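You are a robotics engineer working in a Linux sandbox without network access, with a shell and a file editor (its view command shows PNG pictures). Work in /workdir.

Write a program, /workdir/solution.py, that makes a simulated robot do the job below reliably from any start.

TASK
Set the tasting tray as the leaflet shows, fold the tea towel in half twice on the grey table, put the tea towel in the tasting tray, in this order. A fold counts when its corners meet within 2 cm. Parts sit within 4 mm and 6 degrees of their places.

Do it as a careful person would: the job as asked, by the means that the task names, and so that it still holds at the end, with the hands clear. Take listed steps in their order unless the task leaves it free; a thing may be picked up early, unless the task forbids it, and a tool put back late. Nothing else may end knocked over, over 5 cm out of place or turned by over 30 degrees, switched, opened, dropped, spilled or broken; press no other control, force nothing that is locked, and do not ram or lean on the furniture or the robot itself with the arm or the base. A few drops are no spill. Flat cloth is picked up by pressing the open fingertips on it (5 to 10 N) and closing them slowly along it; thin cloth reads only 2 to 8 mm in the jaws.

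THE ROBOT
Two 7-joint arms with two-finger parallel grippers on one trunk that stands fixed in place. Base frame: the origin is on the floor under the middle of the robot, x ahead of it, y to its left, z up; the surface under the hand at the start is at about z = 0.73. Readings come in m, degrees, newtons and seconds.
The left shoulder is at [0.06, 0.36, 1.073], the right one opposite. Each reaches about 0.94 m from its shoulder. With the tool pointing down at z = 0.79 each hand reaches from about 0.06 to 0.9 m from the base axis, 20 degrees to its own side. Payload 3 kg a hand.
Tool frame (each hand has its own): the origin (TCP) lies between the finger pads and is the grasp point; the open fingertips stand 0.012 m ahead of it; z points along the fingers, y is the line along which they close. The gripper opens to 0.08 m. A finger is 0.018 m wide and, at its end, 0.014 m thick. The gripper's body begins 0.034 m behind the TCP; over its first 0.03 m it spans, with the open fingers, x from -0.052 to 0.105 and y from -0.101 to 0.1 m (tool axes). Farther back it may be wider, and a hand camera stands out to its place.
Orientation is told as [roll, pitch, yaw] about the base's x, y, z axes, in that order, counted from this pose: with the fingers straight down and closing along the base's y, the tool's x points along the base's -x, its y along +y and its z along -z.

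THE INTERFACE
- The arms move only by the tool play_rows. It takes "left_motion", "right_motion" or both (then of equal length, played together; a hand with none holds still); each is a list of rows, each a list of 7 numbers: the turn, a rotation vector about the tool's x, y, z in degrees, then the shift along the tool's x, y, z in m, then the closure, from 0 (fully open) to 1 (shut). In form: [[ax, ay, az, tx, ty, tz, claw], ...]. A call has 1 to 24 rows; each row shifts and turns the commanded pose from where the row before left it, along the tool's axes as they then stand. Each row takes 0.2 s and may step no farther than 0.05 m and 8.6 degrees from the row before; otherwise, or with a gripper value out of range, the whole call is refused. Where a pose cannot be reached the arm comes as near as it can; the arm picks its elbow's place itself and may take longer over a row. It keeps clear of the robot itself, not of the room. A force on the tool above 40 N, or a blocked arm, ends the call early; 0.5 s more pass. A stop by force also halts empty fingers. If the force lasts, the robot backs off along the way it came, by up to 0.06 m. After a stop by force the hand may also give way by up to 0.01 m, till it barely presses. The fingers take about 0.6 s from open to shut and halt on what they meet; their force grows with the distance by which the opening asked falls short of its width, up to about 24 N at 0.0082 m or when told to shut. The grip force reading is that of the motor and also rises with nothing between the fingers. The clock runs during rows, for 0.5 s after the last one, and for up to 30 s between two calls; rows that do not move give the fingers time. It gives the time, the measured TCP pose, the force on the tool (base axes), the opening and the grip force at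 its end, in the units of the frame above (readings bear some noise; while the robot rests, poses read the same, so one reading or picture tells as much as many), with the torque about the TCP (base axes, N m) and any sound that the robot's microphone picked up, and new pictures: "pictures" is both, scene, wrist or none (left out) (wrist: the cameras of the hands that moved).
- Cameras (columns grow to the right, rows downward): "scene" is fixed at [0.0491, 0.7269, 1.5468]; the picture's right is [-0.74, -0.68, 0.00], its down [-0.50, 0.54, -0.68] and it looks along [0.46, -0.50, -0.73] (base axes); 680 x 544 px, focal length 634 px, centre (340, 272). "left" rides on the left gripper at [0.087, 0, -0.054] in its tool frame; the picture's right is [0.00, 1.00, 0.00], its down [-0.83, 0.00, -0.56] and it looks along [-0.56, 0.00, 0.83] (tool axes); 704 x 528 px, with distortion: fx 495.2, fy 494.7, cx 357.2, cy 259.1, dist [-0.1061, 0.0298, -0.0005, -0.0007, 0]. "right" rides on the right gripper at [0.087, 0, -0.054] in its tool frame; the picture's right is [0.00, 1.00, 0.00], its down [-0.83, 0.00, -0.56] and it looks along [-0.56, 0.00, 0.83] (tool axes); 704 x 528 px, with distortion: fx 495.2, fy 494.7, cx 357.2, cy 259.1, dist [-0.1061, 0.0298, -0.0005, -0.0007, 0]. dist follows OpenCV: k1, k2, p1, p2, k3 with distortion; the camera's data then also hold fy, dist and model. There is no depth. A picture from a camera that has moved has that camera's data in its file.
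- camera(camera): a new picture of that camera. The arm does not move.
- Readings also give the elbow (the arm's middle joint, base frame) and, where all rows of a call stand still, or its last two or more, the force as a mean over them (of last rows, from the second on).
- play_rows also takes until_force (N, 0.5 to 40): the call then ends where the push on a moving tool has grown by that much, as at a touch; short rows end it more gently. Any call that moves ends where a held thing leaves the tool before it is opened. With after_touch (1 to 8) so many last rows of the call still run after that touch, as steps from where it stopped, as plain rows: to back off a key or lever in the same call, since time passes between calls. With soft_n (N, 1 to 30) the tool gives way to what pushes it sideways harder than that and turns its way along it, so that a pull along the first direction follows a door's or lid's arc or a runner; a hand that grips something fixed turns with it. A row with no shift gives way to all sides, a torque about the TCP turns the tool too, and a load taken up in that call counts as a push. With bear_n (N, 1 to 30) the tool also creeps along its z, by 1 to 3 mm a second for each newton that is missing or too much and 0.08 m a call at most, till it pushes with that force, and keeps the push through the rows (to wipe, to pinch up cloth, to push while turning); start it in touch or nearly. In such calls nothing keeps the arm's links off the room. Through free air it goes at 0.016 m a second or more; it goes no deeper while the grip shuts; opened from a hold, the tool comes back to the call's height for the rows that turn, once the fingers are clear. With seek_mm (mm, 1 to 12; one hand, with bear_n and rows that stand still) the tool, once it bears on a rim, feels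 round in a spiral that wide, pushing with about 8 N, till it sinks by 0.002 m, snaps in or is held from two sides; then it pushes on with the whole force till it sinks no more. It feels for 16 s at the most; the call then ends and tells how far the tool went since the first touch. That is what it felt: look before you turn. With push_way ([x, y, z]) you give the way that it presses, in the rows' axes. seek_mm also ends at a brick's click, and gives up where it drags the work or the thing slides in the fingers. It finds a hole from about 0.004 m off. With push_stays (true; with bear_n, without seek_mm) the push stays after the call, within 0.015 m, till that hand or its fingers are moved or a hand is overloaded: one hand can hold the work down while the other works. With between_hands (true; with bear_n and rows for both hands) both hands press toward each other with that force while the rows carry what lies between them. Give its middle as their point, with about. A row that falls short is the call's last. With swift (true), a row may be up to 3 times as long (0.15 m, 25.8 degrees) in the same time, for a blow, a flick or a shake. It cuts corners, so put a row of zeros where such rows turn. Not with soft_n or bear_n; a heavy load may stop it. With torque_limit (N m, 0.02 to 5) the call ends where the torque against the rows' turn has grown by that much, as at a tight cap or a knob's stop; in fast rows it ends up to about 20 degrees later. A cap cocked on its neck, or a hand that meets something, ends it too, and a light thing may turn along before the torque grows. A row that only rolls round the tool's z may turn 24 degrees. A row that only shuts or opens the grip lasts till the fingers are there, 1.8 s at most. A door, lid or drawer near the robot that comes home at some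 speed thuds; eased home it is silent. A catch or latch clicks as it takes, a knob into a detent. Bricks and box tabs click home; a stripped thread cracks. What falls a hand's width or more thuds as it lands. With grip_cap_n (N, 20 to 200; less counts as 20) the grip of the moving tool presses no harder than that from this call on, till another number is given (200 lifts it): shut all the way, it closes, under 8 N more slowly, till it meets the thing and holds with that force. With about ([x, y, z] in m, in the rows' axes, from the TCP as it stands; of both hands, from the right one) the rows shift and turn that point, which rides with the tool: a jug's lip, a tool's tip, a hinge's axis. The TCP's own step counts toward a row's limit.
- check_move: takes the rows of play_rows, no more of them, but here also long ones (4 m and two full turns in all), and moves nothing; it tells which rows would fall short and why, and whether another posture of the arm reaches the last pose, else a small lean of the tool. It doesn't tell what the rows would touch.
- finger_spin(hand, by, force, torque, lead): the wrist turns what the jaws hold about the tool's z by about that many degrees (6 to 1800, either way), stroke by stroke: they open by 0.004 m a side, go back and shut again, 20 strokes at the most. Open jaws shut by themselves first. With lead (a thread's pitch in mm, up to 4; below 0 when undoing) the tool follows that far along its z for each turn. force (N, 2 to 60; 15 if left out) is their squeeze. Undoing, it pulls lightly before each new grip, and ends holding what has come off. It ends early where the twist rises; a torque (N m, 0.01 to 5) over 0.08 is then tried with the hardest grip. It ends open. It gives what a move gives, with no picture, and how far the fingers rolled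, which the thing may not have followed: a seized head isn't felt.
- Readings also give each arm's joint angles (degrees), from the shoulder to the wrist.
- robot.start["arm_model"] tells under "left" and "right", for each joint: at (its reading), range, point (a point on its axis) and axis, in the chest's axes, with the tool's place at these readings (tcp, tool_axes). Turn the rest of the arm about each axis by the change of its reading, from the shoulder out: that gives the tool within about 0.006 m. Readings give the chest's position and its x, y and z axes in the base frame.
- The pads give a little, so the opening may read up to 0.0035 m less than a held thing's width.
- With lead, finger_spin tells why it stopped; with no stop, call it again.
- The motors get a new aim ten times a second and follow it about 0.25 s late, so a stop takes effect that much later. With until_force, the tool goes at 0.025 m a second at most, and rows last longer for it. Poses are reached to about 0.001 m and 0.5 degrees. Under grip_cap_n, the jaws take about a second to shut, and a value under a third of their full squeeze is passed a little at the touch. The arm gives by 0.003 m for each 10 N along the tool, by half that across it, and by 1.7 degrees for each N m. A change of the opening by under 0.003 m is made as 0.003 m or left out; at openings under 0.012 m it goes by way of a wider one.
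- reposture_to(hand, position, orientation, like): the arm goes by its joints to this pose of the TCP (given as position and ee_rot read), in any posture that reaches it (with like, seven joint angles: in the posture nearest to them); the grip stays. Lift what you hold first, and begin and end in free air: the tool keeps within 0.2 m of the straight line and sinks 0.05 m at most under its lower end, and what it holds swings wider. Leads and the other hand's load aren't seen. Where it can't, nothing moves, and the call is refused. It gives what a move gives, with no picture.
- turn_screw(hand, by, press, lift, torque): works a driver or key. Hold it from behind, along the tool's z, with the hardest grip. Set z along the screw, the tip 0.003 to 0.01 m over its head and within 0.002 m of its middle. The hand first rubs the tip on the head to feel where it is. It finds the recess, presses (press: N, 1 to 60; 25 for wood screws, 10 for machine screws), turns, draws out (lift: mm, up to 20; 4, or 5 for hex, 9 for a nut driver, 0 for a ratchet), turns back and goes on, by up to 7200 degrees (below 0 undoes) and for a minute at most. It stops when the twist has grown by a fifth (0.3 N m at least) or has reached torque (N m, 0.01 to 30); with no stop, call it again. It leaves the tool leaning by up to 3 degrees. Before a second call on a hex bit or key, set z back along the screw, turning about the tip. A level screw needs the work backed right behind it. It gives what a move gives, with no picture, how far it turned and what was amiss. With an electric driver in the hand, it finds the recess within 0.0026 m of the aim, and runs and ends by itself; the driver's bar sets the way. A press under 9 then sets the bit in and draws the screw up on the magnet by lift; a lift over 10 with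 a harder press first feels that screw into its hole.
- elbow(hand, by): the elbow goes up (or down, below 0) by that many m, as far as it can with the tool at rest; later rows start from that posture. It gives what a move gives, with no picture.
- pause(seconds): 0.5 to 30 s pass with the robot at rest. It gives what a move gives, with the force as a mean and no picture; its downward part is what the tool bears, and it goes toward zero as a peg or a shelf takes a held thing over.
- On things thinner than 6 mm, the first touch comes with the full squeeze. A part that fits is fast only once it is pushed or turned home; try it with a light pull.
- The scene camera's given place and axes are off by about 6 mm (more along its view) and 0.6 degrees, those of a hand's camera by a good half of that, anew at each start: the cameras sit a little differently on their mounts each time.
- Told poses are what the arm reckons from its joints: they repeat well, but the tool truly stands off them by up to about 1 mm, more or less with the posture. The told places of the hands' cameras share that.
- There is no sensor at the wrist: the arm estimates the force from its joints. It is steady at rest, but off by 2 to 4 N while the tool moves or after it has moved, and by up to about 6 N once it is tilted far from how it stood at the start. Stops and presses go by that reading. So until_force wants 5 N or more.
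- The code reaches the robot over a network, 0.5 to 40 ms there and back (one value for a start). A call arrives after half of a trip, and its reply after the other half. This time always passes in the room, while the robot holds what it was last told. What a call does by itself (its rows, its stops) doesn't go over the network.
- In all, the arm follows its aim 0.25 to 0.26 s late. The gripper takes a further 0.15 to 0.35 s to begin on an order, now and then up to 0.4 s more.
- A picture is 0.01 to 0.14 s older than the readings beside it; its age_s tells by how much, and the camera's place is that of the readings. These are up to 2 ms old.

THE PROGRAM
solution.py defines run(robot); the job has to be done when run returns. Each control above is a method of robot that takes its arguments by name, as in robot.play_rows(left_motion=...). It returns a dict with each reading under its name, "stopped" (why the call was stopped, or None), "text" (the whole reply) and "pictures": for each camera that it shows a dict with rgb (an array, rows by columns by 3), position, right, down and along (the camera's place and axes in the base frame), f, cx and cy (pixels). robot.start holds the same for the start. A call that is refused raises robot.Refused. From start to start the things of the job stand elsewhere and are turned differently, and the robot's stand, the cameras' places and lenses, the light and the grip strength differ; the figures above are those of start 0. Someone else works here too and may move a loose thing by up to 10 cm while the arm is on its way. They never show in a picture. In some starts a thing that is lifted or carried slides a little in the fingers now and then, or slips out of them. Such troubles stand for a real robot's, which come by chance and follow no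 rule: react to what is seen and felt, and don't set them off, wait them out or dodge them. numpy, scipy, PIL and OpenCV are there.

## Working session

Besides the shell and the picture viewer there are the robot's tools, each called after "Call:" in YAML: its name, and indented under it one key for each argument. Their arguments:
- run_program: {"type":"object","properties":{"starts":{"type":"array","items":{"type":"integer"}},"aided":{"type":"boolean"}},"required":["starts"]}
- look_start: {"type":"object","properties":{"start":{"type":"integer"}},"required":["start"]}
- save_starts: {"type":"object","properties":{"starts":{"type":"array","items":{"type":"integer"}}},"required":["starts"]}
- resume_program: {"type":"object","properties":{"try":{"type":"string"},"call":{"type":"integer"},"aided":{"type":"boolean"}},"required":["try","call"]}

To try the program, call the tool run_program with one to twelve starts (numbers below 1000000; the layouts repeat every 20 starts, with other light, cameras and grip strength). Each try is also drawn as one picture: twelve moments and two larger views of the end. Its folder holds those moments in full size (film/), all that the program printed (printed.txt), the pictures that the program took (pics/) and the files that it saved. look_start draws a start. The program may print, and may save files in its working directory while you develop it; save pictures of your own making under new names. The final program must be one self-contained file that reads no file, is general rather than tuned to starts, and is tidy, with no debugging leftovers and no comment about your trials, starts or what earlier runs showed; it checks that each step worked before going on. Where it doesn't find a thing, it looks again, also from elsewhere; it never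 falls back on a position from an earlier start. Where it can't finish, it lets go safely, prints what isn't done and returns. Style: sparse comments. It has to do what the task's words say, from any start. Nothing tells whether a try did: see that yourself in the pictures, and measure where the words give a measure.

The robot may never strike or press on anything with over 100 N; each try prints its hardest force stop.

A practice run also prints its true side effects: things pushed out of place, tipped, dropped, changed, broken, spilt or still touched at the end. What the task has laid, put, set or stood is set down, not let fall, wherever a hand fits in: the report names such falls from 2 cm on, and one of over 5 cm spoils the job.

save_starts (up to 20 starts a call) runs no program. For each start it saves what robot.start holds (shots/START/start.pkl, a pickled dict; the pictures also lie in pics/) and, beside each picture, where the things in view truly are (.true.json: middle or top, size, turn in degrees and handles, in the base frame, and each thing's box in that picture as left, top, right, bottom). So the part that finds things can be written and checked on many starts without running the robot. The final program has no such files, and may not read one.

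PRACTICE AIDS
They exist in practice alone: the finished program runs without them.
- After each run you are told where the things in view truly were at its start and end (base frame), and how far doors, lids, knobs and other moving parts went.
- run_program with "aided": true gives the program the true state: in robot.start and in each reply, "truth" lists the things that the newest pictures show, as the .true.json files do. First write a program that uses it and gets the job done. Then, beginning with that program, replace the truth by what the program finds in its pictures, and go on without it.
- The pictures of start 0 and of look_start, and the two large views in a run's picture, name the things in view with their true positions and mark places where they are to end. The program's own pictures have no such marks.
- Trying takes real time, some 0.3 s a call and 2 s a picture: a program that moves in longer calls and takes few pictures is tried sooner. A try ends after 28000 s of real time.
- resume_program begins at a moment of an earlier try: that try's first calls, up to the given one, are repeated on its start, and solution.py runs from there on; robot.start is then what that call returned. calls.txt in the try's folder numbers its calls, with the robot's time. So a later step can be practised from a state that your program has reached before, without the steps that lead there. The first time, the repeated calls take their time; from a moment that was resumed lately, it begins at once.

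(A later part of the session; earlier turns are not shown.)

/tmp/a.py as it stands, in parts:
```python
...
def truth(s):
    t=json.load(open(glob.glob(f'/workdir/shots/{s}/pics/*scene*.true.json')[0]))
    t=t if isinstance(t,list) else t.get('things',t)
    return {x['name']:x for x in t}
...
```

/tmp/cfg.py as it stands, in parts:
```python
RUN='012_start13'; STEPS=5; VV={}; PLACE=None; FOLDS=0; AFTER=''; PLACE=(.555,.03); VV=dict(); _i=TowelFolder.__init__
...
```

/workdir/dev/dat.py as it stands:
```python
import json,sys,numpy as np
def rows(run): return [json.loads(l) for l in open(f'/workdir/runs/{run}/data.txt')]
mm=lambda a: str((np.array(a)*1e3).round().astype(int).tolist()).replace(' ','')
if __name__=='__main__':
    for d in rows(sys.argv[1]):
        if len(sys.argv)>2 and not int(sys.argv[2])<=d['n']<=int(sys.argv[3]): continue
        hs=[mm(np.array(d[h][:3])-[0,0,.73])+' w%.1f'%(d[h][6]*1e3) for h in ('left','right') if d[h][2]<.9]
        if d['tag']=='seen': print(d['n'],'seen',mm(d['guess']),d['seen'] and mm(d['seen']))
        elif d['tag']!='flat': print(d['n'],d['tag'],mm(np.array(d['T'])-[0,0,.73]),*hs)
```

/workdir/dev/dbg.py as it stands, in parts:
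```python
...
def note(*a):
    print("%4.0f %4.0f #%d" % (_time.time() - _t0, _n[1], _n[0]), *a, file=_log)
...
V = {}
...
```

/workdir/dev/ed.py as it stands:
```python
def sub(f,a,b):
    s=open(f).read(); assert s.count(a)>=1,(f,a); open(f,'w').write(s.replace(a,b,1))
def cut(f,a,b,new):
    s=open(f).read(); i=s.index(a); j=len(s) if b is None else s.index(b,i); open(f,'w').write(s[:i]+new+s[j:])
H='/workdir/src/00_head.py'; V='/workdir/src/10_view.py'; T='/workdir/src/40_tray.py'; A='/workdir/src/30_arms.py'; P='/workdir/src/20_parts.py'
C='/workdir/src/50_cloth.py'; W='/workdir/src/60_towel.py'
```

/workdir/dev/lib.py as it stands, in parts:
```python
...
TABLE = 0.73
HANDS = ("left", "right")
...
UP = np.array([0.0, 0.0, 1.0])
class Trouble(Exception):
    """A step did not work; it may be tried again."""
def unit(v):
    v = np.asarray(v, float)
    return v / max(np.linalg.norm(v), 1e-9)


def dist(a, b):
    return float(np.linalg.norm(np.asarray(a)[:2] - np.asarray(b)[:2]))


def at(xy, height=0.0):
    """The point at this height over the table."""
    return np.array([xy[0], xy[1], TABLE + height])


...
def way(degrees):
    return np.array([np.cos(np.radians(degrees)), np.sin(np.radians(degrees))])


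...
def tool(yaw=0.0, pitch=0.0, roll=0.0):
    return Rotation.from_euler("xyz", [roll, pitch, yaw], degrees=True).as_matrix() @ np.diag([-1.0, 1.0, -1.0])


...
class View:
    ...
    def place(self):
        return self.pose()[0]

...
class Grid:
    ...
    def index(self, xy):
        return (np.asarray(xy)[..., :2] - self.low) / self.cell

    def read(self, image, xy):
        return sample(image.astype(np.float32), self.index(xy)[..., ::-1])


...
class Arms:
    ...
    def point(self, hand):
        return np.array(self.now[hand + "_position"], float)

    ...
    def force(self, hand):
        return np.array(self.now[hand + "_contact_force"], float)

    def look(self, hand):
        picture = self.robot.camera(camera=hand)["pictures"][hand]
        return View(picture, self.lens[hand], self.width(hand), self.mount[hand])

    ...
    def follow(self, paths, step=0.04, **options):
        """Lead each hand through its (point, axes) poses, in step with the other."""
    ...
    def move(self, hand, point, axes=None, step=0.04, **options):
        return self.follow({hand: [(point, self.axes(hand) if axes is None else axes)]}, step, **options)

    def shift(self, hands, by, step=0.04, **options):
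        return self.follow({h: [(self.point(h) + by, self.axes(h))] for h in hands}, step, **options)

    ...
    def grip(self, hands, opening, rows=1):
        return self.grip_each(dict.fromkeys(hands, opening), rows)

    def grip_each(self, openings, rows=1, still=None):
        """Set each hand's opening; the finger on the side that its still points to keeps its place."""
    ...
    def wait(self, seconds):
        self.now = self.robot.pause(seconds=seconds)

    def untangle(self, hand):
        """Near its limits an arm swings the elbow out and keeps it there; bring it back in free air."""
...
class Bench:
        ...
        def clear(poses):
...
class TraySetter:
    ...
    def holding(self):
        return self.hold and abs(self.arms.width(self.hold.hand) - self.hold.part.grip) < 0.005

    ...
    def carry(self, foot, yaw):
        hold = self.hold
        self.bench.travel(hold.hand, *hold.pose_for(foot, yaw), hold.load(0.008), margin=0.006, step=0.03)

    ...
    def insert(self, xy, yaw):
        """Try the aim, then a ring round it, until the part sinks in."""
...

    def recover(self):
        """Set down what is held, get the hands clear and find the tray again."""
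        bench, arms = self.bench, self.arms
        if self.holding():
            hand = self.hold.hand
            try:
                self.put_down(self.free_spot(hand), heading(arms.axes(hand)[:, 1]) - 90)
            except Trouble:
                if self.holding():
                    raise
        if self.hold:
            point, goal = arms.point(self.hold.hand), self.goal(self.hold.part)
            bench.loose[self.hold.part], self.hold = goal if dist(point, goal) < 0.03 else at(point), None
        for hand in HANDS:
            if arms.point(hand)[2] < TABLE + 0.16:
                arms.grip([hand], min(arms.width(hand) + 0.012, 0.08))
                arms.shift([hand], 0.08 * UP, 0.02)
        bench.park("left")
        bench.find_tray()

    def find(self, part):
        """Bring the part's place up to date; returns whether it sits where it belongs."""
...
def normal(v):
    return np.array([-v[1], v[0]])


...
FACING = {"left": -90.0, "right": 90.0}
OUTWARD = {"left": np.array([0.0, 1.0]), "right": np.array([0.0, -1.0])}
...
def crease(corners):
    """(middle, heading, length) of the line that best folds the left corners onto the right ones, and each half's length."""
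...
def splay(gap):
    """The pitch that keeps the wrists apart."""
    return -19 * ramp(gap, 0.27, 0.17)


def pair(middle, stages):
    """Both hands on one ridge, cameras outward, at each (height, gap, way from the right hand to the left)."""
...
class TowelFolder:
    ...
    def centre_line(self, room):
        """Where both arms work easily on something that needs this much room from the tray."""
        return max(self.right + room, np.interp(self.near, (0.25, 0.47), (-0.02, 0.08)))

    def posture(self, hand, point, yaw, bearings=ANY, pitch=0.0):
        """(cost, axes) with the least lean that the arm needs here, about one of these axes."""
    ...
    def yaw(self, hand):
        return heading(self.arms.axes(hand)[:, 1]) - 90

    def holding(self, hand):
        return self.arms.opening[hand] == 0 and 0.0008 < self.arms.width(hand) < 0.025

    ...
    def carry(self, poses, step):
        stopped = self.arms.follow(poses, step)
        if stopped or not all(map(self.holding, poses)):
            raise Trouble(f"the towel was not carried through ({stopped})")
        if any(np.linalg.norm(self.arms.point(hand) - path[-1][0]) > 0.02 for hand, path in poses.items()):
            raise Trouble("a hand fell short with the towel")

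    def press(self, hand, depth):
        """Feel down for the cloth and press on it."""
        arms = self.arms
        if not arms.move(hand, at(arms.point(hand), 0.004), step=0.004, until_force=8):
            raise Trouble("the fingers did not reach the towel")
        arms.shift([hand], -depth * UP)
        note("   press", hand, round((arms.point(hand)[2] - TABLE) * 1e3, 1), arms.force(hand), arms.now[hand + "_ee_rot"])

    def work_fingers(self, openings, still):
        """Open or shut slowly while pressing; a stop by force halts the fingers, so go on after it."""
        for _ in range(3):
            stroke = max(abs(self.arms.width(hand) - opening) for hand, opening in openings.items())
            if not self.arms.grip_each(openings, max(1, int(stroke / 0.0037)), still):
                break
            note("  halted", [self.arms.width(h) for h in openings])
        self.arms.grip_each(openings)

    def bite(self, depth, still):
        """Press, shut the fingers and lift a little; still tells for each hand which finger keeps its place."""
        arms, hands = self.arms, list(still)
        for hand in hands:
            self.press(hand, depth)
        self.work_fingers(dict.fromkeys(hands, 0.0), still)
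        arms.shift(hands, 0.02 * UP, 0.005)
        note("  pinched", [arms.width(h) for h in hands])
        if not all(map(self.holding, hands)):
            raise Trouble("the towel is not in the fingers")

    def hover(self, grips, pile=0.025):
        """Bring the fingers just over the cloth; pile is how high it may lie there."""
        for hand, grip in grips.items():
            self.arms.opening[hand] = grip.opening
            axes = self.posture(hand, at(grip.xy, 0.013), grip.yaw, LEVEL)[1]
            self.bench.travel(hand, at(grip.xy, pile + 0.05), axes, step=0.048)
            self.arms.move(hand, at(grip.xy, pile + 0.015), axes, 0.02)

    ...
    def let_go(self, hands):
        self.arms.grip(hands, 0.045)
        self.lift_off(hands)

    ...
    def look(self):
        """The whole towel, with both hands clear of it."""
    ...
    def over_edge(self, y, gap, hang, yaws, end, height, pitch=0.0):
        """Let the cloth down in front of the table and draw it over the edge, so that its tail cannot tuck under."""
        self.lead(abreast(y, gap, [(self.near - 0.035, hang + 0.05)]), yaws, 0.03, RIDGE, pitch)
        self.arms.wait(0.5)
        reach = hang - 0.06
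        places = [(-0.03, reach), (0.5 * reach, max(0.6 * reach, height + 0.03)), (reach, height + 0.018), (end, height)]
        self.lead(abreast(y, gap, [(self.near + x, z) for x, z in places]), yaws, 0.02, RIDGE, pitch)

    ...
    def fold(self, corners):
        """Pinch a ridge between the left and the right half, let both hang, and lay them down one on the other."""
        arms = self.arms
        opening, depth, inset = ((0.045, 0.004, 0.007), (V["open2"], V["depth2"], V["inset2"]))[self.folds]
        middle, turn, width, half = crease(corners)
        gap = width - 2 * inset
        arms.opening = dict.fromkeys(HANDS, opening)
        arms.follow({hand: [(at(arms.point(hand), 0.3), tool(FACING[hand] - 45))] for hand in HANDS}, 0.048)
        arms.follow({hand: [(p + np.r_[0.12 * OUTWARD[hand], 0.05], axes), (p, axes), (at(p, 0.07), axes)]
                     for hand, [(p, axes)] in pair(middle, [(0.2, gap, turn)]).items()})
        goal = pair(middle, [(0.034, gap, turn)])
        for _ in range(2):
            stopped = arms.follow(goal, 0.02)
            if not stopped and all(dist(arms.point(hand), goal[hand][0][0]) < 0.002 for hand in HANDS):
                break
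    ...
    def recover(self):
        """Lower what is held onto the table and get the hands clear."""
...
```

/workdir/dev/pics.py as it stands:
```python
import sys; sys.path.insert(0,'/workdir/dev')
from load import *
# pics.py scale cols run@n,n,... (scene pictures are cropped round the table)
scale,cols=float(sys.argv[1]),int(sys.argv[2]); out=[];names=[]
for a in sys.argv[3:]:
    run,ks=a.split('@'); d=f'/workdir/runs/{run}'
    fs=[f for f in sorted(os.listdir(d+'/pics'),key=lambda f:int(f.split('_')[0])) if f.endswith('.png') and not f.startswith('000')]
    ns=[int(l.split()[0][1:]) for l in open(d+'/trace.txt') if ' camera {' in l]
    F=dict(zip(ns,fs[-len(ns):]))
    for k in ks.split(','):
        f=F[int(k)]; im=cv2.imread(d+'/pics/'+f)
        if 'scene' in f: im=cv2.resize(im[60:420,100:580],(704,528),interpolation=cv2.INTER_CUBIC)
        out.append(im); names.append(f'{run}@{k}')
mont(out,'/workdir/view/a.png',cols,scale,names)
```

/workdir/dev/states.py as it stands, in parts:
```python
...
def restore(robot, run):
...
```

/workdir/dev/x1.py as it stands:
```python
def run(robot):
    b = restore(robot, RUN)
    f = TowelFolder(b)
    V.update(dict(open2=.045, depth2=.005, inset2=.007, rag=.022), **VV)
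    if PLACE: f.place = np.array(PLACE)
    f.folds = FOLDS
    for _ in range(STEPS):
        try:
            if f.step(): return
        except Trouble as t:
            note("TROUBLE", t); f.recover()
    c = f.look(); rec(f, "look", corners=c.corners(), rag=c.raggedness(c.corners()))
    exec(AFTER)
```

View /workdir/view/a.png

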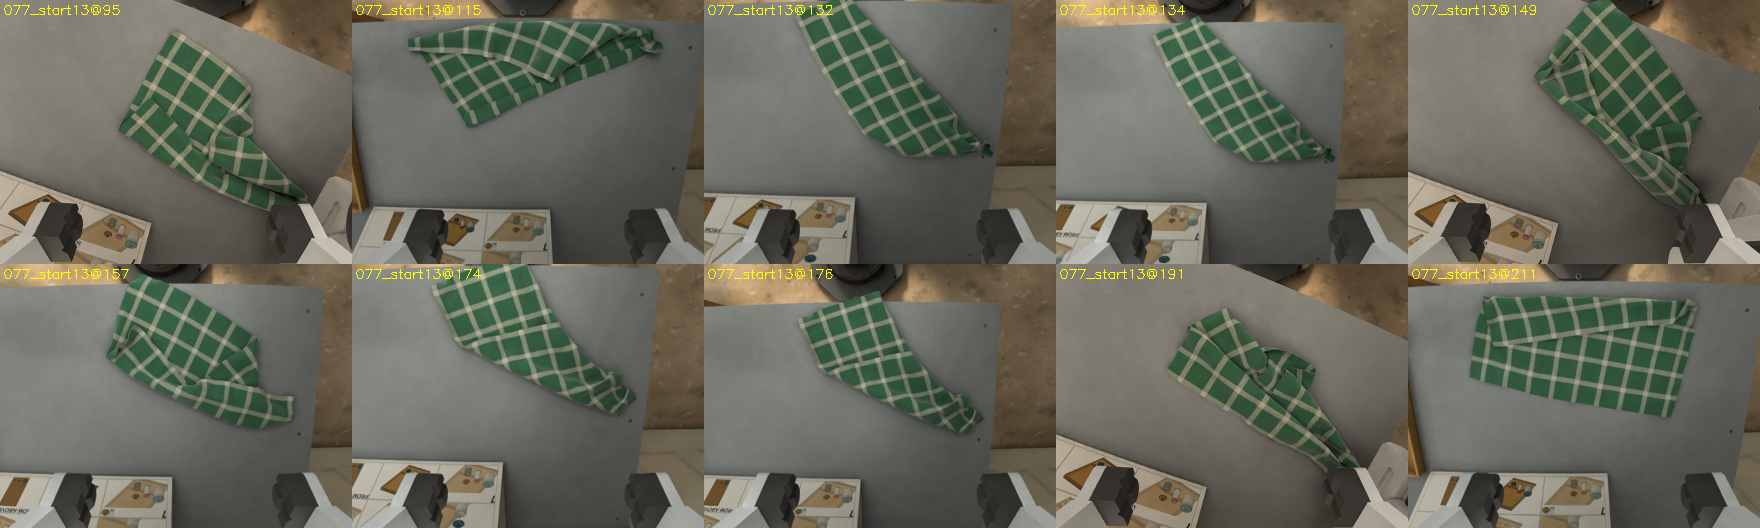

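```bash
cd /workdir && sed -n '34,56p' runs/077_start13/trace.txt | cut -c1-260; ls runs/077_start13/film; python3 dev/pics.py .5 4 077_start13@28,48,50,52
```

```text
#34 470.1 play_rows L[1 [ 1.  -0.   4.9] c0.44] p[0.6235 0.0294 0.7449] r[   0.1  -11.2 -179.2] f[-4.9  0.4 12.7] w0.0448 g0 {} 
#35 472.0 play_rows R[8 [ 6.   0.1 29.7] c0.44] p[0.4133 0.0275 0.7466] r[ -0.2 -11.4   0.7] f[-1.3  2.2  3. ] w0.0455 g0 {'until_force': 8} stopped in row 7 (right hand): the force on the tool changed by as much as was asked; the commanded pose now lies on th
#36 472.7 play_rows R[1 [1.  0.  4.9] c0.44] p[0.4134 0.0278 0.7461] r[ -0.1 -11.4   0.8] f[-2.7 -0.4 15.1] w0.0451 g0 {} 
#37 477.1 play_rows L[12 [0. 0. 0.] c1.00] p[0.6237 0.0293 0.7448] r[   0.   -11.1 -179.1] f[-0.6 -2.1  1. ] w0.0078 g0 R[12 [0. 0. 0.] c1.00] p[0.4134 0.0276 0.7465] r[ -0.1 -11.1   0.6] f[-1.2  0.   3.3] w0.0056 g1 {} stopped in row 10 (right hand): the held
#38 479.4 play_rows L[2 [0. 0. 0.] c1.00] p[0.6232 0.0293 0.7444] r[   0.   -11.1 -179.1] f[-1.7 -2.1  1.8] w0.0000 g23 R[2 [0. 0. 0.] c1.00] p[0.4133 0.0276 0.7464] r[ -0.1 -11.2   0.6] f[-0.1  0.3  3.6] w0.0022 g30 {} 
#39 480.1 play_rows L[1 [0. 0. 0.] c1.00] p[0.6232 0.0293 0.7444] r[   0.   -11.1 -179.1] f[-1.7 -2.1  1.8] w0.0000 g23 R[1 [0. 0. 0.] c1.00] p[0.4133 0.0276 0.7464] r[ -0.1 -11.2   0.6] f[-0.1  0.3  3.7] w0.0022 g30 {} 
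#40 481.7 play_rows L[5 [ -3.9   0.  -19.6] c1.00] p[0.6226 0.0294 0.7642] r[   0.   -11.1 -179.1] f[-1.  -0.3 -0.6] w0.0000 g23 R[5 [ -3.9  -0.  -19.6] c1.00] p[0.4137 0.0279 0.7664] r[ -0.1 -11.2   0.5] f[-1.8  0.1 -2.4] w0.0022 g30 {} 
#41 483.0 play_rows R[10 [-148.6   -1.3 -248.7] c1.00] p[0.4568 0.0283 0.86  ] r[ 0.  -7.2  0.4] f[-1.8 -0.1 -1.2] w0.0022 g30 {}  right hand out of reach, approached as far as the arm can: row 4 (row 4: the arm would meet the other arm; short by 0.013 m and 1
#42 483.7 play_rows R[3 [ 5.9  0.  69.7] c1.00] p[0.4567 0.0283 0.8597] r[ 0.  -7.2  0.4] f[-1.7  0.1 -1.8] w0.0022 g30 {}  right hand out of reach, approached as far as the arm can: row 1 (row 1: the arm would meet the other arm; short by 0.023 m and 2.0 degr
#43 484.8 play_rows L[1 [0. 0. 0.] c0.44] p[0.6226 0.0293 0.7642] r[   0.   -11.1 -179.1] f[-0.1 -2.1 -0.7] w0.0451 g0 {} 
#44 487.2 play_rows L[4 [ -8.4   0.  -69.4] c0.44] p[0.6233 0.0298 0.8344] r[   0.    -0.1 -178.9] f[-1.4 -1.6  0.3] w0.0451 g0 {} 
#45 491.0 reposture_to {'hand': 'left', 'position': [0.42, 0.45, 1.1], 'orientation': [0, 0, 0], 'like': [0, -20, 0, 140, 0, 60, 0]} 
#46 494.4 play_rows R[13 [  22.  -448.  -242.5] c1.00] p[ 0.4207 -0.4206  1.0989] r[ 0.3 -0.2  0.2] f[-0.7  0.1 -1.9] w0.0026 g30 {} 
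#47 497.0 play_rows L[10 [-155.4 -422.1   10.6] c0.00] p[0.5718 0.0278 1.0577] r[ 0.3 25.1  0.3] f[-1.6 -2.3  0.4] w0.0799 g0 {} 
#48 497.0 camera {'camera': 'left'} 
#49 498.1 play_rows L[1 [-26.1   7.4 -12. ] c0.00] p[0.6009 0.0353 1.0585] r[-0.1 20.1 -0.2] f[-2.7  1.  -0.7] w0.0799 g0 {} 
#50 498.1 camera {'camera': 'left'} 
#51 501.3 play_rows L[12 [185.3 414.4  -6.7] c0.00] p[0.4189 0.4499 1.0991] r[ 0.2 -0.3 -0.1] f[-0.4 -1.4 -1.3] w0.0799 g0 {} 
#52 503.0 play_rows R[5 [-228.1    5.8    9.9] c0.00] p[ 0.6472 -0.4144  1.0569] r[ 0.1 20.2  0.3] f[-1.8 -1.  -0.6] w0.0799 g0 {} 
#53 503.0 camera {'camera': 'right'} 
#54 505.0 play_rows R[6 [230.1  -4.9   4.2] c0.00] p[ 0.4198 -0.4198  1.0995] r[-0.2 -0.2  0. ] f[-0.7  0.7 -0.7] w0.0799 g0 {} 
#55 506.9 play_rows L[7 [-255.2 -165.     2.8] c0.00] p[0.672  0.2837 1.0594] r[ 0.  20.1  0.2] f[-3.1 -1.8  1.8] w0.0799 g0 {} 
#56 506.9 camera {'camera': 'left'} 
00_410s.png
01_434s.png
02_472s.png
03_524s.png
04_557s.png
05_587s.png
06_653s.png
07_688s.png
08_736s.png
09_753s.png
10_805s.png
11_821s.pngTraceback (most recent call last):
  File "/workdir/dev/pics.py", line 11, in <module>
    f=F[int(k)]; im=cv2.imread(d+'/pics/'+f)
      ~^^^^^^^^
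KeyError: 28
```

View /workdir/runs/077_start13/film.png

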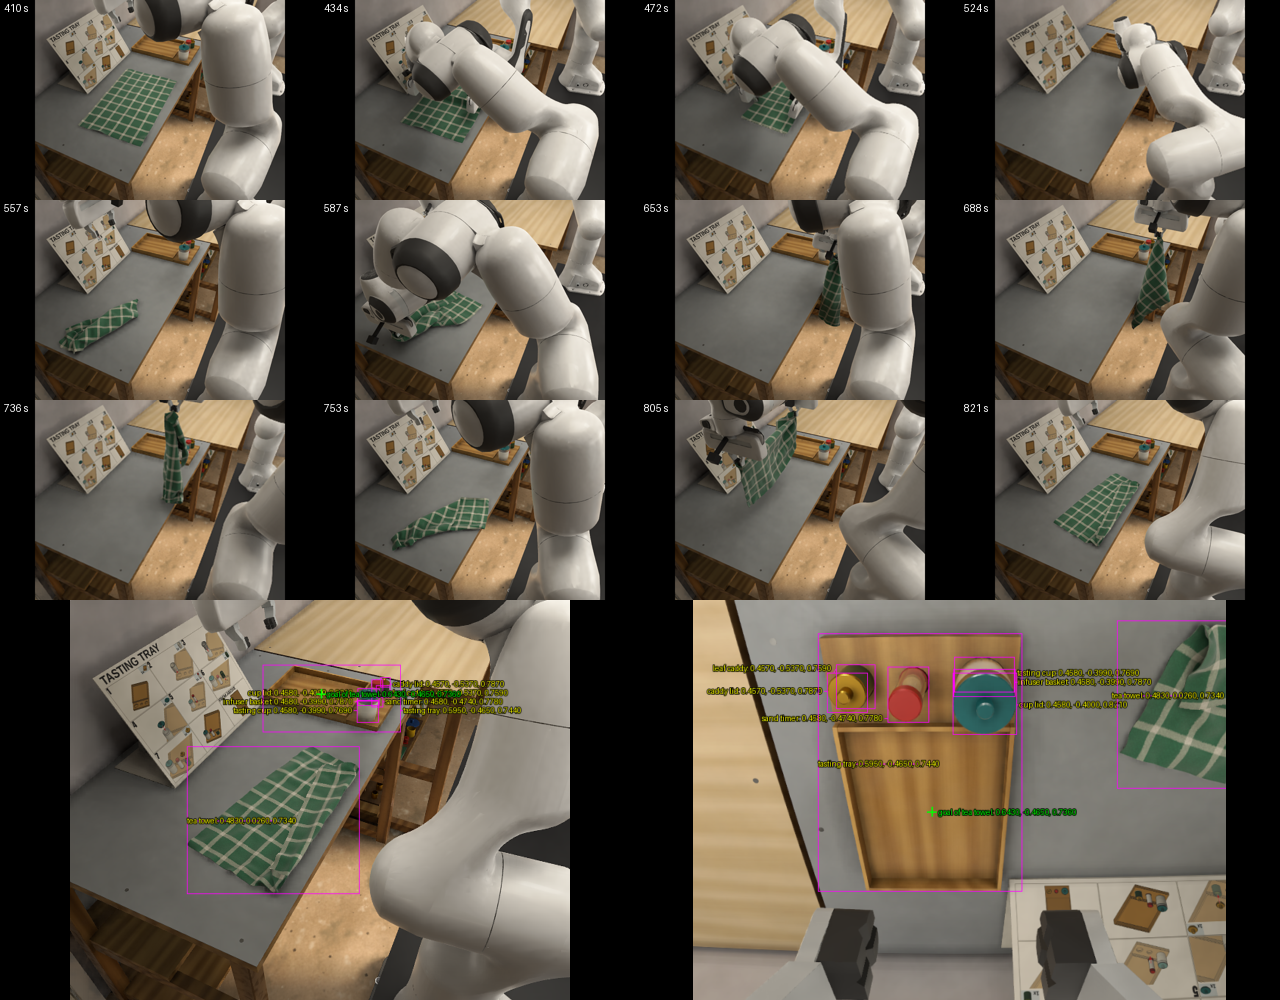

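```bash
cd /workdir && cat > /tmp/e.py <<'EOF'
import sys; sys.path.insert(0,'/workdir/dev')
from ed import *
sub(W,'''        opening, depth, inset = ((0.045, 0.004, 0.007), (V["open2"], V["depth2"], V["inset2"]))[self.folds]
        middle, turn, width, half = crease(corners)
        gap = width - 2 * inset
''','''        opening, depth, near, far = ((0.045, 0.004, 0.007, 0.007), V["fold2"])[self.folds]
        middle, turn, width, half = crease(corners)
        middle, gap = middle + (near - far) / 2 * way(turn), width - near - far
''')
cut(W,'    def work_fingers(','    def hover(','''    def work_fingers(self, openings, still):
        """Open or shut slowly while pressing; a stop by force halts the fingers, so go on after it."""
        for _ in range(3):
            stroke = max(abs(self.arms.width(hand) - opening) for hand, opening in openings.items())
            if stroke < 0.012 or not self.arms.grip_each(openings, int(stroke / 0.0037), still):
                break
            note("  halted", [self.arms.width(h) for h in openings])
        self.arms.grip_each(openings)

    def bite(self, depth, still):
        """Press, shut the fingers and lift a little; still tells for each hand which finger keeps its place."""
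        arms, hands = self.arms, list(still)
        for hand in hands:
            self.press(hand, depth)
        self.work_fingers(dict.fromkeys(hands, 0.0), still)
        if all(map(self.holding, hands)):
            arms.shift(hands, 0.02 * UP, 0.005)
        note("  pinched", [arms.width(h) for h in hands])
        if not all(map(self.holding, hands)):
            self.let_go(hands)
            raise Trouble("the towel is not in the fingers")

''')
cut(W,'    def recover(','    def run(','''    def recover(self):
        """Lower what is held onto the table and get the hands clear."""
        arms = self.arms
        held = [hand for hand in HANDS if self.holding(hand)]
        for hand in HANDS:
            if hand not in held:
                if arms.point(hand)[2] < TABLE + 0.1:
                    self.let_go([hand])
                arms.move(hand, arms.point(hand) + np.r_[0.12 * OUTWARD[hand], 0.05])
        if held:
            middle = np.mean([arms.point(hand) for hand in held], axis=0)
            self.place = np.array([self.lane, np.clip(middle[1], self.right + 0.27, self.right + 0.45)])
            if middle[2] > TABLE + 0.1 or middle[0] < self.near + 0.1:
                places = {hand: arms.point(hand)[:2] + self.place - middle[:2] for hand in held}
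                for height in (max(middle[2] - TABLE, 0.3), 0.06):
                    arms.follow({h: [(p, self.posture(h, p, self.yaw(h))[1])] for h in held for p in [at(places[h], height)]}, 0.03)
            self.let_go(held)
        for hand in HANDS:
            arms.untangle(hand)

''')
EOF
python3 /tmp/e.py && sed -i 's/V.update(dict(open2=.045, depth2=.005, inset2=.007, rag=.022), \*\*VV)/V.update(dict(fold2=(.08,.005,.007,.02), rag=.022), **VV)/' dev/x1.py && cat > f2 <<'EOF'
#!/bin/bash
# f2 'variant tuple' : fold 2 only
cd /workdir; ./rs 012_start13 1 "PLACE=(.51,.03); FOLDS=1; VV=dict(fold2=$1)"
EOF
chmod +x f2; ./f2 '(.08,.005,.007,.02)'
```

```text
(no output)
```

Call:
resume_program:
  try: "077_start13"
  call: 314
  aided: true

```text
start 13: the program ran to its end; ended at 505 s after 29 calls; force stops 0; side effects: none; picture: runs/078_start13/film.png
truly, at the start (base frame, m): tasting cup middle [0.458, -0.245, 0.763], turned -105.0 degrees; infuser basket middle [0.634, -0.314, 0.757], turned -176.0 degrees; cup lid middle [0.48, -0.127, 0.743], turned 46.0 degrees; sand timer middle [0.566, -0.193, 0.772], turned -79.0 degrees; leaf caddy middle [0.663, -0.226, 0.753], turned -167.0 degrees; caddy lid middle [0.694, -0.091, 0.742], turned 133.0 degrees; tea towel middle [0.547, 0.088, 0.75], its own corners [[0.422, 0.097, 0.731], [0.505, 0.045, 0.731], [0.7, 0.125, 0.731], [0.571, 0.022, 0.735]], 19% lying open; grey table top [0.68, -0.135, 0.73], turned -90.0 degrees; tasting tray top [0.643, -0.465, 0.736], turned -90.0 degrees; tasting tray middle [0.595, -0.465, 0.744], turned -90.0 degrees
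truly, at the end (base frame, m): tasting cup middle [0.458, -0.399, 0.769], turned -105.0 degrees; infuser basket middle [0.458, -0.399, 0.787], turned -175.0 degrees; cup lid middle [0.458, -0.4, 0.821], turned 46.0 degrees; sand timer middle [0.458, -0.474, 0.778], turned -159.0 degrees; leaf caddy middle [0.457, -0.537, 0.759], turned 142.0 degrees; caddy lid middle [0.457, -0.537, 0.787], turned -158.0 degrees; tea towel middle [0.494, 0.035, 0.735], its own corners [[0.425, -0.075, 0.737], [0.44, -0.077, 0.731], [0.435, -0.077, 0.733], [0.409, -0.059, 0.736]], 27% lying open; grey table top [0.68, -0.135, 0.73], turned -90.0 degrees; tasting tray top [0.643, -0.465, 0.736], turned -90.0 degrees; tasting tray middle [0.595, -0.465, 0.744], turned -90.0 degrees; tasting tray leaflet middle [0.874, -0.135, 0.863], turned -90.0 degrees
```

```bash
cd /workdir && ./f2 '(.08,.005,.029,.029)'
```

```text
(no output)
```

Call:
resume_program:
  try: "077_start13"
  call: 314
  aided: true

```text
start 13: the program ran to its end; ended at 511 s after 30 calls; force stops 0; side effects: none; picture: runs/079_start13/film.png
truly, at the start (base frame, m): tasting cup middle [0.458, -0.245, 0.763], turned -105.0 degrees; infuser basket middle [0.634, -0.314, 0.757], turned -176.0 degrees; cup lid middle [0.48, -0.127, 0.743], turned 46.0 degrees; sand timer middle [0.566, -0.193, 0.772], turned -79.0 degrees; leaf caddy middle [0.663, -0.226, 0.753], turned -167.0 degrees; caddy lid middle [0.694, -0.091, 0.742], turned 133.0 degrees; tea towel middle [0.547, 0.088, 0.75], its own corners [[0.422, 0.097, 0.731], [0.505, 0.045, 0.731], [0.7, 0.125, 0.731], [0.571, 0.022, 0.735]], 19% lying open; grey table top [0.68, -0.135, 0.73], turned -90.0 degrees; tasting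 tray top [0.643, -0.465, 0.736], turned -90.0 degrees; tasting tray middle [0.595, -0.465, 0.744], turned -90.0 degrees
truly, at the end (base frame, m): tasting cup middle [0.458, -0.399, 0.769], turned -105.0 degrees; infuser basket middle [0.458, -0.399, 0.787], turned -175.0 degrees; cup lid middle [0.458, -0.4, 0.821], turned 46.0 degrees; sand timer middle [0.458, -0.474, 0.778], turned -159.0 degrees; leaf caddy middle [0.457, -0.537, 0.759], turned 142.0 degrees; caddy lid middle [0.457, -0.537, 0.787], turned -158.0 degrees; tea towel middle [0.508, 0.024, 0.735], its own corners [[0.456, -0.095, 0.738], [0.452, -0.086, 0.731], [0.449, -0.085, 0.732], [0.435, -0.082, 0.737]], 27% lying open; grey table top [0.68, -0.135, 0.73], turned -90.0 degrees; tasting tray top [0.643, -0.465, 0.736], turned -90.0 degrees; tasting tray middle [0.595, -0.465, 0.744], turned -90.0 degrees; tasting tray leaflet middle [0.874, -0.135, 0.863], turned -90.0 degrees
```

```bash
cd /workdir && for r in 078 079; do grep -v mount runs/${r}_start13/log.txt | cut -c1-170; python3 dev/dat.py ${r}_start13; done
```

```text
  65  459 #4 LOOK 1 area 0.0665 True [226. 299. 222. 297.] [373. 373.] rag 6 T[[403,174,6],[410,-120,2],[410,-120,1],[409,175,3]] o0.51 S295/295
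  73  471 #9    press left 15.9 [-3.9  0.6  9. ] [0.0, -13.3, -179.0]
  77  474 #11    press right 15.3 [-7.1 -2.9 15. ] [-0.1, -13.9, 0.6]
  94  483 #14   pinched [0.0044, 0.0041]
4 look [[403,174,6],[410,-120,2],[410,-120,1],[409,175,3]]
15 held [[410,145,6],[410,-83,3],[411,-85,1],[416,150,3]] [611,30,35] w4.4 [413,28,31] w4.1
18 hung [[503,-76,74],[528,-71,76],[527,-74,72],[510,-51,52]]
22 laid [[423,-75,6],[440,-76,1],[435,-77,2],[409,-59,4]] [540,130,23] w4.4 [540,-68,23] w4.1
29 look [[425,-75,7],[440,-77,1],[435,-77,3],[409,-59,6]]
   3  459 #4 LOOK 1 area 0.0665 True [225. 299. 222. 297.] [373. 372.] rag 5 T[[403,174,6],[410,-120,2],[410,-120,1],[409,175,3]] o0.51 S295/295
  11  471 #9    press left 16.2 [-3.2  0.1 12.4] [0.0, -18.7, -179.0]
  15  474 #11    press right 15.7 [-3.8 -2.8 13.8] [0.0, -18.9, 0.8]
  28  481 #12   halted [0.0148, 0.0133]
  38  486 #15   pinched [0.0037, 0.0033]
4 look [[403,174,6],[410,-120,2],[410,-120,1],[409,175,3]]
16 held [[397,125,5],[409,-82,2],[410,-83,1],[410,144,4]] [600,29,36] w3.7 [436,28,36] w3.3
19 hung [[491,-89,86],[525,-74,75],[520,-77,69],[506,-78,67]]
23 laid [[437,-92,7],[438,-82,1],[434,-81,2],[420,-78,6]] [538,114,24] w4.1 [539,-51,25] w3.7
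30 look [[456,-95,8],[452,-86,1],[449,-85,2],[435,-82,7]]
```

```bash
cd /workdir && sed -n '9,16p' runs/078_start13/trace.txt | cut -c1-240; sed -n '9,16p' runs/079_start13/trace.txt | cut -c1-420; python3 dev/dat.py 061_start3 | tail -12; python3 dev/dat.py 062_start3 | head -7;  python3 dev/dat.py 070_start13 | tail -9; grep pinched runs/06[12]_start3/log.txt runs/070_start13/log.txt
cat > dev/xr.py <<'EOF'
def run(robot):
    b = restore(robot, RUN); f = TowelFolder(b); A = f.arms
    def true():
        A.robot.camera(camera="scene"); return np.array(A.robot.truth["tea towel"]["own_corners"])
    t0 = true(); c = t0[:, :2]
    nl, nr = c[c[:, 1] > c[:, 1].mean()].mean(0), c[c[:, 1] < c[:, 1].mean()].mean(0); u = -normal(unit(nl - nr))
    corners = np.array([nl, nl + WIDTH * u, nr + WIDTH * u, nr])
    middle, turn, width, half = crease(corners)
    middle, gap = middle + (NEAR - FAR) / 2 * way(turn), width - NEAR - FAR
    A.opening = dict.fromkeys(HANDS, OPEN)
    A.follow({hand: [(at(A.point(hand), 0.3), tool(FACING[hand] - 45))] for hand in HANDS}, 0.048)
    A.follow({hand: [(p + np.r_[0.12 * OUTWARD[hand], 0.05], axes), (p, axes), (at(p, 0.07), axes)] for hand, [(p, axes)] in pair(middle, [(0.2, gap, turn)]).items()})
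    A.follow(pair(middle, [(.04, gap, turn)]), 0.02); A.follow(pair(middle, [(.028, gap, turn)]), 0.01)
    for h in HANDS: f.press(h, DEPTH)
    for w, rows in STEPS:
        st = A.grip(HANDS, w, rows); t = true()
        note("  at", w, ((t - t0)[:, 1] * 1e3).round(), ((t - t0)[:, 0] * 1e3).round(), [round(A.force(h)[2]) for h in HANDS], [A.width(h) for h in HANDS], (st or "")[:40])
        A.look("right")
    A.follow(pair(middle, [(half + .05, gap, turn)]), 0.02); A.wait(1)
    A.look("right"); t = true()
    note("HANG", ((t - t.mean(0)) * 1e3).round().tolist(), "max %.0f" % (1e3 * max(np.linalg.norm(p - q) for p in t for q in t)), [A.width(h) for h in HANDS])
EOF
cat > f3 <<'EOF'
#!/bin/bash
cd /workdir; ./rx dev/xr.py "RUN='012_start13'; WIDTH=.2235; NEAR=.007; FAR=.02; OPEN=.08; DEPTH=.005; $1"
EOF
chmod +x f3; ./f3 'STEPS=[(.07,1),(.06,1),(.045,1),(.03,1),(.015,1),(.045,1),(.08,1),(.06,1),(.03,1),(0,1)]'
```

```text
#9 471.3 play_rows L[1 [ 1.2 -0.   4.9] c0.00] p[0.6106 0.0297 0.7459] r[   0.   -13.3 -179. ] f[-3.9  0.6  9. ] w0.0799 g0 {} 
#10 473.2 play_rows R[8 [ 7.4  0.  29.7] c0.00] p[0.4128 0.0283 0.7458] r[  0.  -13.9   0.6] f[-1.2  0.8  3. ] w0.0795 g0 {'until_force': 8} stopped in row 7 (right hand): the force on the tool changed by as much as was asked; the commanded
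#11 473.9 play_rows R[1 [1.2 0.  4.9] c0.00] p[0.4127 0.0283 0.7453] r[ -0.1 -13.9   0.6] f[-7.1 -2.9 15. ] w0.0795 g0 {} 
#12 480.4 play_rows L[21 [0. 0. 0.] c1.00] p[0.6103 0.0297 0.7464] r[   0.   -13.1 -179.1] f[-2.2  0.1  3. ] w0.0044 g20 R[21 [0. 0. 0.] c1.00] p[0.4131 0.0291 0.7452] r[  0.1 -14.1   0.4] f[-4.7  0.4 16.5] w0.0041 g21 {} 
#13 481.1 play_rows L[1 [0. 0. 0.] c1.00] p[0.6104 0.0297 0.7464] r[   0.   -13.1 -179.1] f[-2.3  0.1  3. ] w0.0044 g20 R[1 [0. 0. 0.] c1.00] p[0.4131 0.0291 0.7451] r[  0.1 -14.1   0.4] f[-4.3 -2.4 20. ] w0.0041 g20 {} 
#14 482.6 play_rows L[5 [ -4.5   0.  -19.5] c1.00] p[0.6109 0.0303 0.7651] r[   0.   -13.1 -179.1] f[-1. -2.  0.] w0.0044 g20 R[5 [ -4.9   0.  -19.4] c1.00] p[0.4133 0.0278 0.7608] r[  0.1 -14.    0.4] f[-2.2  0.2 -1.9] w0.0041 g20 {} 
#15 482.6 camera {'camera': 'scene'} 
#16 484.9 play_rows L[9 [ -37.1    0.8 -154.6] c1.00] p[0.6111 0.0292 0.9242] r[   0.   -13.9 -179.6] f[-2.8 -0.1 -0.4] w0.0044 g20 R[9 [ -37.5   -0.1 -159. ] c1.00] p[0.4111 0.0281 0.9236] r[  0.  -13.7   0.6] f[-1.1  1.4 -1.2] w0.0041 g20
#9 470.9 play_rows L[1 [1.6 0.  4.7] c0.00] p[0.6006 0.0297 0.7462] r[   0.   -18.7 -179. ] f[-3.2  0.1 12.4] w0.0799 g0 {} 
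#10 472.8 play_rows R[8 [ 9.9 -0.1 29. ] c0.00] p[0.4349 0.0283 0.7461] r[  0.1 -18.9   0.8] f[-2.  -1.4  1.3] w0.0795 g0 {'until_force': 8} stopped in row 7 (right hand): the force on the tool changed by as much as was asked; the commanded pose now lies on the row's line, as far along as the tool got
#11 473.5 play_rows R[1 [ 1.6 -0.   4.7] c0.00] p[0.4352 0.0284 0.7457] r[  0.  -18.9   0.8] f[-3.8 -2.8 13.8] w0.0795 g1 {} 
#12 481.2 play_rows L[21 [0. 0. 0.] c1.00] p[0.6005 0.0292 0.747 ] r[   0.1  -18.6 -179. ] f[-2.1 -2.   2.3] w0.0148 g0 R[21 [0. 0. 0.] c1.00] p[0.4353 0.0287 0.7465] r[  0.1 -18.7   0.6] f[-0.1 -0.2  1.3] w0.0133 g0 {} stopped in row 17 (right hand): the held thing left the tool; the commanded pose is now the measured one
#13 483.8 play_rows L[4 [0. 0. 0.] c1.00] p[0.6001 0.0293 0.7472] r[   0.   -18.6 -179. ] f[-2.5  0.4  1.4] w0.0037 g29 R[4 [0. 0. 0.] c1.00] p[0.4357 0.0291 0.7467] r[  0.2 -18.8   0.6] f[-0.1 -0.7  3. ] w0.0033 g30 {} 
#14 484.5 play_rows L[1 [0. 0. 0.] c1.00] p[0.6002 0.0293 0.7472] r[   0.   -18.6 -179. ] f[-2.5  0.5  1.2] w0.0037 g30 R[1 [0. 0. 0.] c1.00] p[0.4357 0.0291 0.7467] r[  0.2 -18.8   0.6] f[-0.2 -0.7  3. ] w0.0033 g30 {} 
#15 486.1 play_rows L[5 [ -6.4   0.  -19. ] c1.00] p[0.6001 0.0294 0.7665] r[   0.1  -18.6 -179. ] f[-2.4 -0.6 -0.8] w0.0037 g29 R[5 [ -6.4   0.1 -18.9] c1.00] p[0.4358 0.0283 0.7658] r[  0.2 -18.8   0.6] f[-3.   1.  -1.5] w0.0033 g30 {} 
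#16 486.1 camera {'camera': 'scene'} 
4 look [[356,329,7],[621,321,19],[672,-99,6],[392,-110,16]]
16 held [[343,294,6],[617,307,19],[666,-77,6],[385,-85,16]] [625,124,34] w2.3 [400,108,31] w2.6
19 hung [[491,-65,64],[491,194,64],[542,221,54],[563,-39,68]]
24 laid [[422,-106,11],[427,168,21],[411,192,2],[419,-104,1]] [612,165,23] w2.3 [611,-63,23] w2.6
28 free [[421,-106,11],[428,168,21],[411,192,2],[419,-105,1]] [651,164,104] w20.5 [652,-64,103] w19.8
31 look [[421,-106,11],[428,168,21],[411,192,2],[419,-105,1]]
43 held [[420,-71,12],[429,130,21],[412,157,2],[417,-69,1]] [605,48,34] w4.0 [445,43,28] w7.3
4 look [[421,-106,11],[428,168,21],[411,192,2],[419,-105,1]]
16 held [[419,-71,12],[428,130,21],[412,156,1],[417,-70,1]] [604,47,36] w4.0 [444,43,31] w7.6
84 laid [[424,193,5],[409,-101,1],[419,-120,1],[410,176,4]] [613,153,23] w2.2 [612,-86,22] w2.2
90 look [[433,196,5],[411,-99,1],[419,-120,1],[411,176,5]]
101 held [[428,158,6],[413,-63,1],[421,-87,1],[407,137,6]] [610,34,36] w3.7 [441,38,31] w8.5
104 hung [[504,-72,76],[530,-75,93],[529,-64,54],[523,-86,90]]
108 laid [[429,-76,7],[452,-81,2],[414,-66,1],[447,-91,6]] [542,118,23] w3.7 [542,-51,23] w4.1
114 look [[452,-73,9],[468,-76,2],[431,-59,1],[463,-86,6]]
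125 look [[533,-170,9],[529,-186,2],[547,-149,1],[520,-180,6]]
134 held [[529,-180,8],[528,-200,2],[540,-160,1],[518,-195,5]] [643,-276,31] w3.7
140 look [[532,-415,20],[535,-409,9],[545,-395,12],[520,-424,14]]
runs/061_start3/log.txt:  34  507 #15   pinched [0.0023, 0.0026]
runs/061_start3/log.txt: 117  559 #42   pinched [0.004, 0.0073]
runs/062_start3/log.txt: 104  560 #15   pinched [0.004, 0.0076]
runs/070_start13/log.txt:  33  329 #15   pinched [0.0019, 0.003]
runs/070_start13/log.txt: 157  434 #76   pinched [0.0022, 0.0022]
runs/070_start13/log.txt: 240  488 #100   pinched [0.0037, 0.0085]
runs/070_start13/log.txt: 345  555 #133   pinched [0.0037]
```

Call:
resume_program:
  try: "077_start13"
  call: 314
  aided: true

```text
start 13: the program ran to its end; ended at 500 s after 45 calls; force stops 0; side effects: tea towel is still touched; picture: runs/080_start13/film.png
truly, at the start (base frame, m): tasting cup middle [0.458, -0.245, 0.763], turned -105.0 degrees; infuser basket middle [0.634, -0.314, 0.757], turned -176.0 degrees; cup lid middle [0.48, -0.127, 0.743], turned 46.0 degrees; sand timer middle [0.566, -0.193, 0.772], turned -79.0 degrees; leaf caddy middle [0.663, -0.226, 0.753], turned -167.0 degrees; caddy lid middle [0.694, -0.091, 0.742], turned 133.0 degrees; tea towel middle [0.547, 0.088, 0.75], its own corners [[0.422, 0.097, 0.731], [0.505, 0.045, 0.731], [0.7, 0.125, 0.731], [0.571, 0.022, 0.735]], 19% lying open; grey table top [0.68, -0.135, 0.73], turned -90.0 degrees; tasting tray top [0.643, -0.465, 0.736], turned -90.0 degrees; tasting tray middle [0.595, -0.465, 0.744], turned -90.0 degrees
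truly, at the end (base frame, m): tea towel middle [0.515, 0.029, 0.861], its own corners [[0.406, 0.056, 0.798], [0.413, 0.022, 0.797], [0.41, 0.025, 0.79], [0.417, 0.052, 0.792]], 6% lying open; grey table top [0.68, -0.135, 0.73], turned -90.0 degrees; tasting tray leaflet middle [0.874, -0.135, 0.863], turned -90.0 degrees
```

```bash
cd /workdir && grep -v mount runs/080_start13/log.txt | cut -c1-190; n=$(grep " camera {" runs/080_start13/trace.txt | grep -v scene | cut -d' ' -f1 | tr -d '#' | tail -11 | paste -sd,); python3 dev/pics.py .5 4 080_start13@$n
```

```text
  12  470 #9    press left 15.8 [-2.3 -0.6 10.3] [0.0, -13.8, -179.3]
  15  473 #11    press right 15.6 [-1.8 -2.7 14.9] [0.0, -13.8, 0.8]
  18  474 #13   at 0.07 [-4.  5.  4. -3.] [1. 0. 0. 1.] [2, 12] [0.0699, 0.0699] 
  21  475 #16   at 0.06 [-8. 10.  9. -8.] [ 1. -1.  0.  0.] [0, 12] [0.0599, 0.0603] 
  27  477 #19   at 0.045 [-17.  20.  19. -17.] [ 0. -3. -2. -1.] [2, 14] [0.0448, 0.044] 
  32  479 #22   at 0.03 [-24.  27.  26. -24.] [-1. -4. -3. -2.] [2, 12] [0.0289, 0.0281] 
  39  482 #25   at 0.015 [-32.  35.  34. -31.] [-2. -5. -4. -4.] [1, 13] [0.0129, 0.0133] 
  51  488 #28   at 0.045 [-12.  19.  18. -12.] [ 1. -4. -3.  0.] [0, 0] [0.0448, 0.0455] 
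  54  489 #31   at 0.08 [1. 5. 4. 1.] [ 3. -1.  0.  2.] [1, 0] [0.0795, 0.0799] 
  58  491 #34   at 0.06 [-6. 13. 12. -5.] [ 1. -2. -1.  0.] [0, -1] [0.0599, 0.0599] 
  65  494 #37   at 0.03 [-20.  27.  26. -18.] [ 1. -3. -3.  0.] [1, 2] [0.0278, 0.0303] 
  71  496 #40   at 0 [-26.  33.  32. -23.] [ 3. -3. -2.  3.] [2, 0] [0.0041, 0.0044] 
  82  500 #45 HANG [[-5.0, 17.0, 4.0], [2.0, -17.0, 3.0], [-2.0, -14.0, -4.0], [6.0, 13.0, -2.0]] max 35 [0.0041, 0.0044]
```

View /workdir/view/a.png

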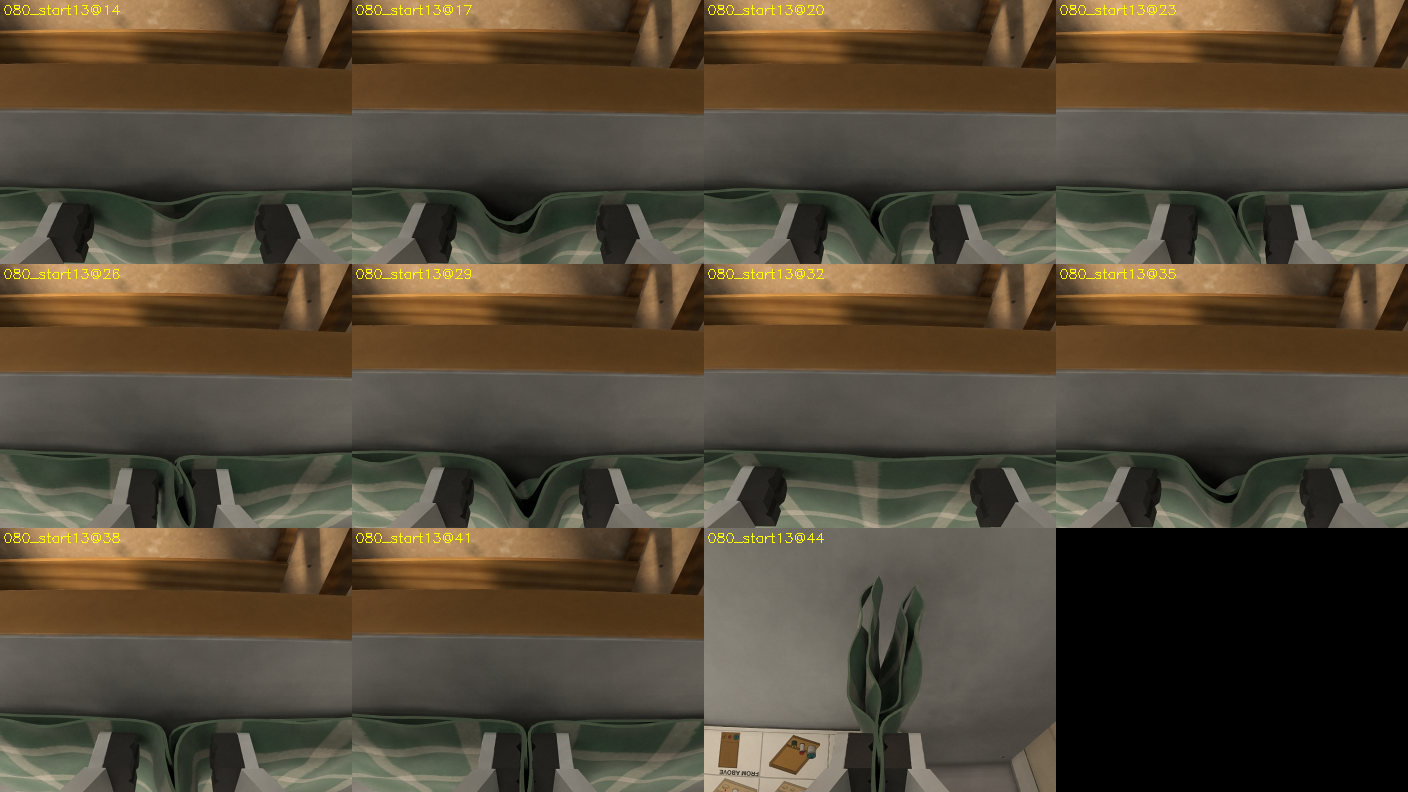

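```bash
cd /workdir && python3 - <<'EOF'
s=open('dev/xr.py').read()
i=s.index('    for w, rows in STEPS:')
s=s[:i]+'''    for w, rows in STEPS:
        st = A.grip(HANDS, w, rows) if w >= 0 else A.shift(HANDS, -w * UP); t = true()
        note("  at", w, ((t - t0)[:, 1] * 1e3).round(), ((t - t0)[:, 0] * 1e3).round(), [round(A.force(h)[2]) for h in HANDS], [A.width(h) for h in HANDS], (st or "")[:40])
    def tell(tag):
        A.look("right"); t = true()
        note(tag, ((t - t.mean(0)) * 1e3).round().astype(int).tolist(), "max %.0f" % (1e3 * max(np.linalg.norm(p - q) for p in t for q in t)), [A.width(h) for h in HANDS])
    gap = dist(*map(A.point, HANDS)) + SLACK
    y = f.centre_line(0.14 + gap / 2)
    A.shift(HANDS, .02 * UP, .005)
    f.carry(pair(middle, [(half + 0.045, gap, turn)]), 0.02); tell("HANG")
    f.carry(pair((middle[0], (y + middle[1]) / 2), [(half + 0.05, gap, 45), (half + 0.05, gap, 90)]), 0.03); tell("TURNED")
    f.over_edge(y, gap, half, FACING, half + 0.025, 0.022, splay(gap)); tell("LAID")
    A.grip(HANDS, 0.02); A.shift(HANDS, np.array([SWEEP, 0, 0.002]), 0.01); A.shift(HANDS, 0.08 * UP); tell("FREE")
'''
open('dev/xr.py','w').write(s)
EOF
sed -i 's/DEPTH=.005;/DEPTH=.005; SLACK=.001; SWEEP=.04;/' f3; ./f3 'STEPS=[(.05,1),(.018,1),(-.003,1),(0,1)]'
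```

```text
(no output)
```

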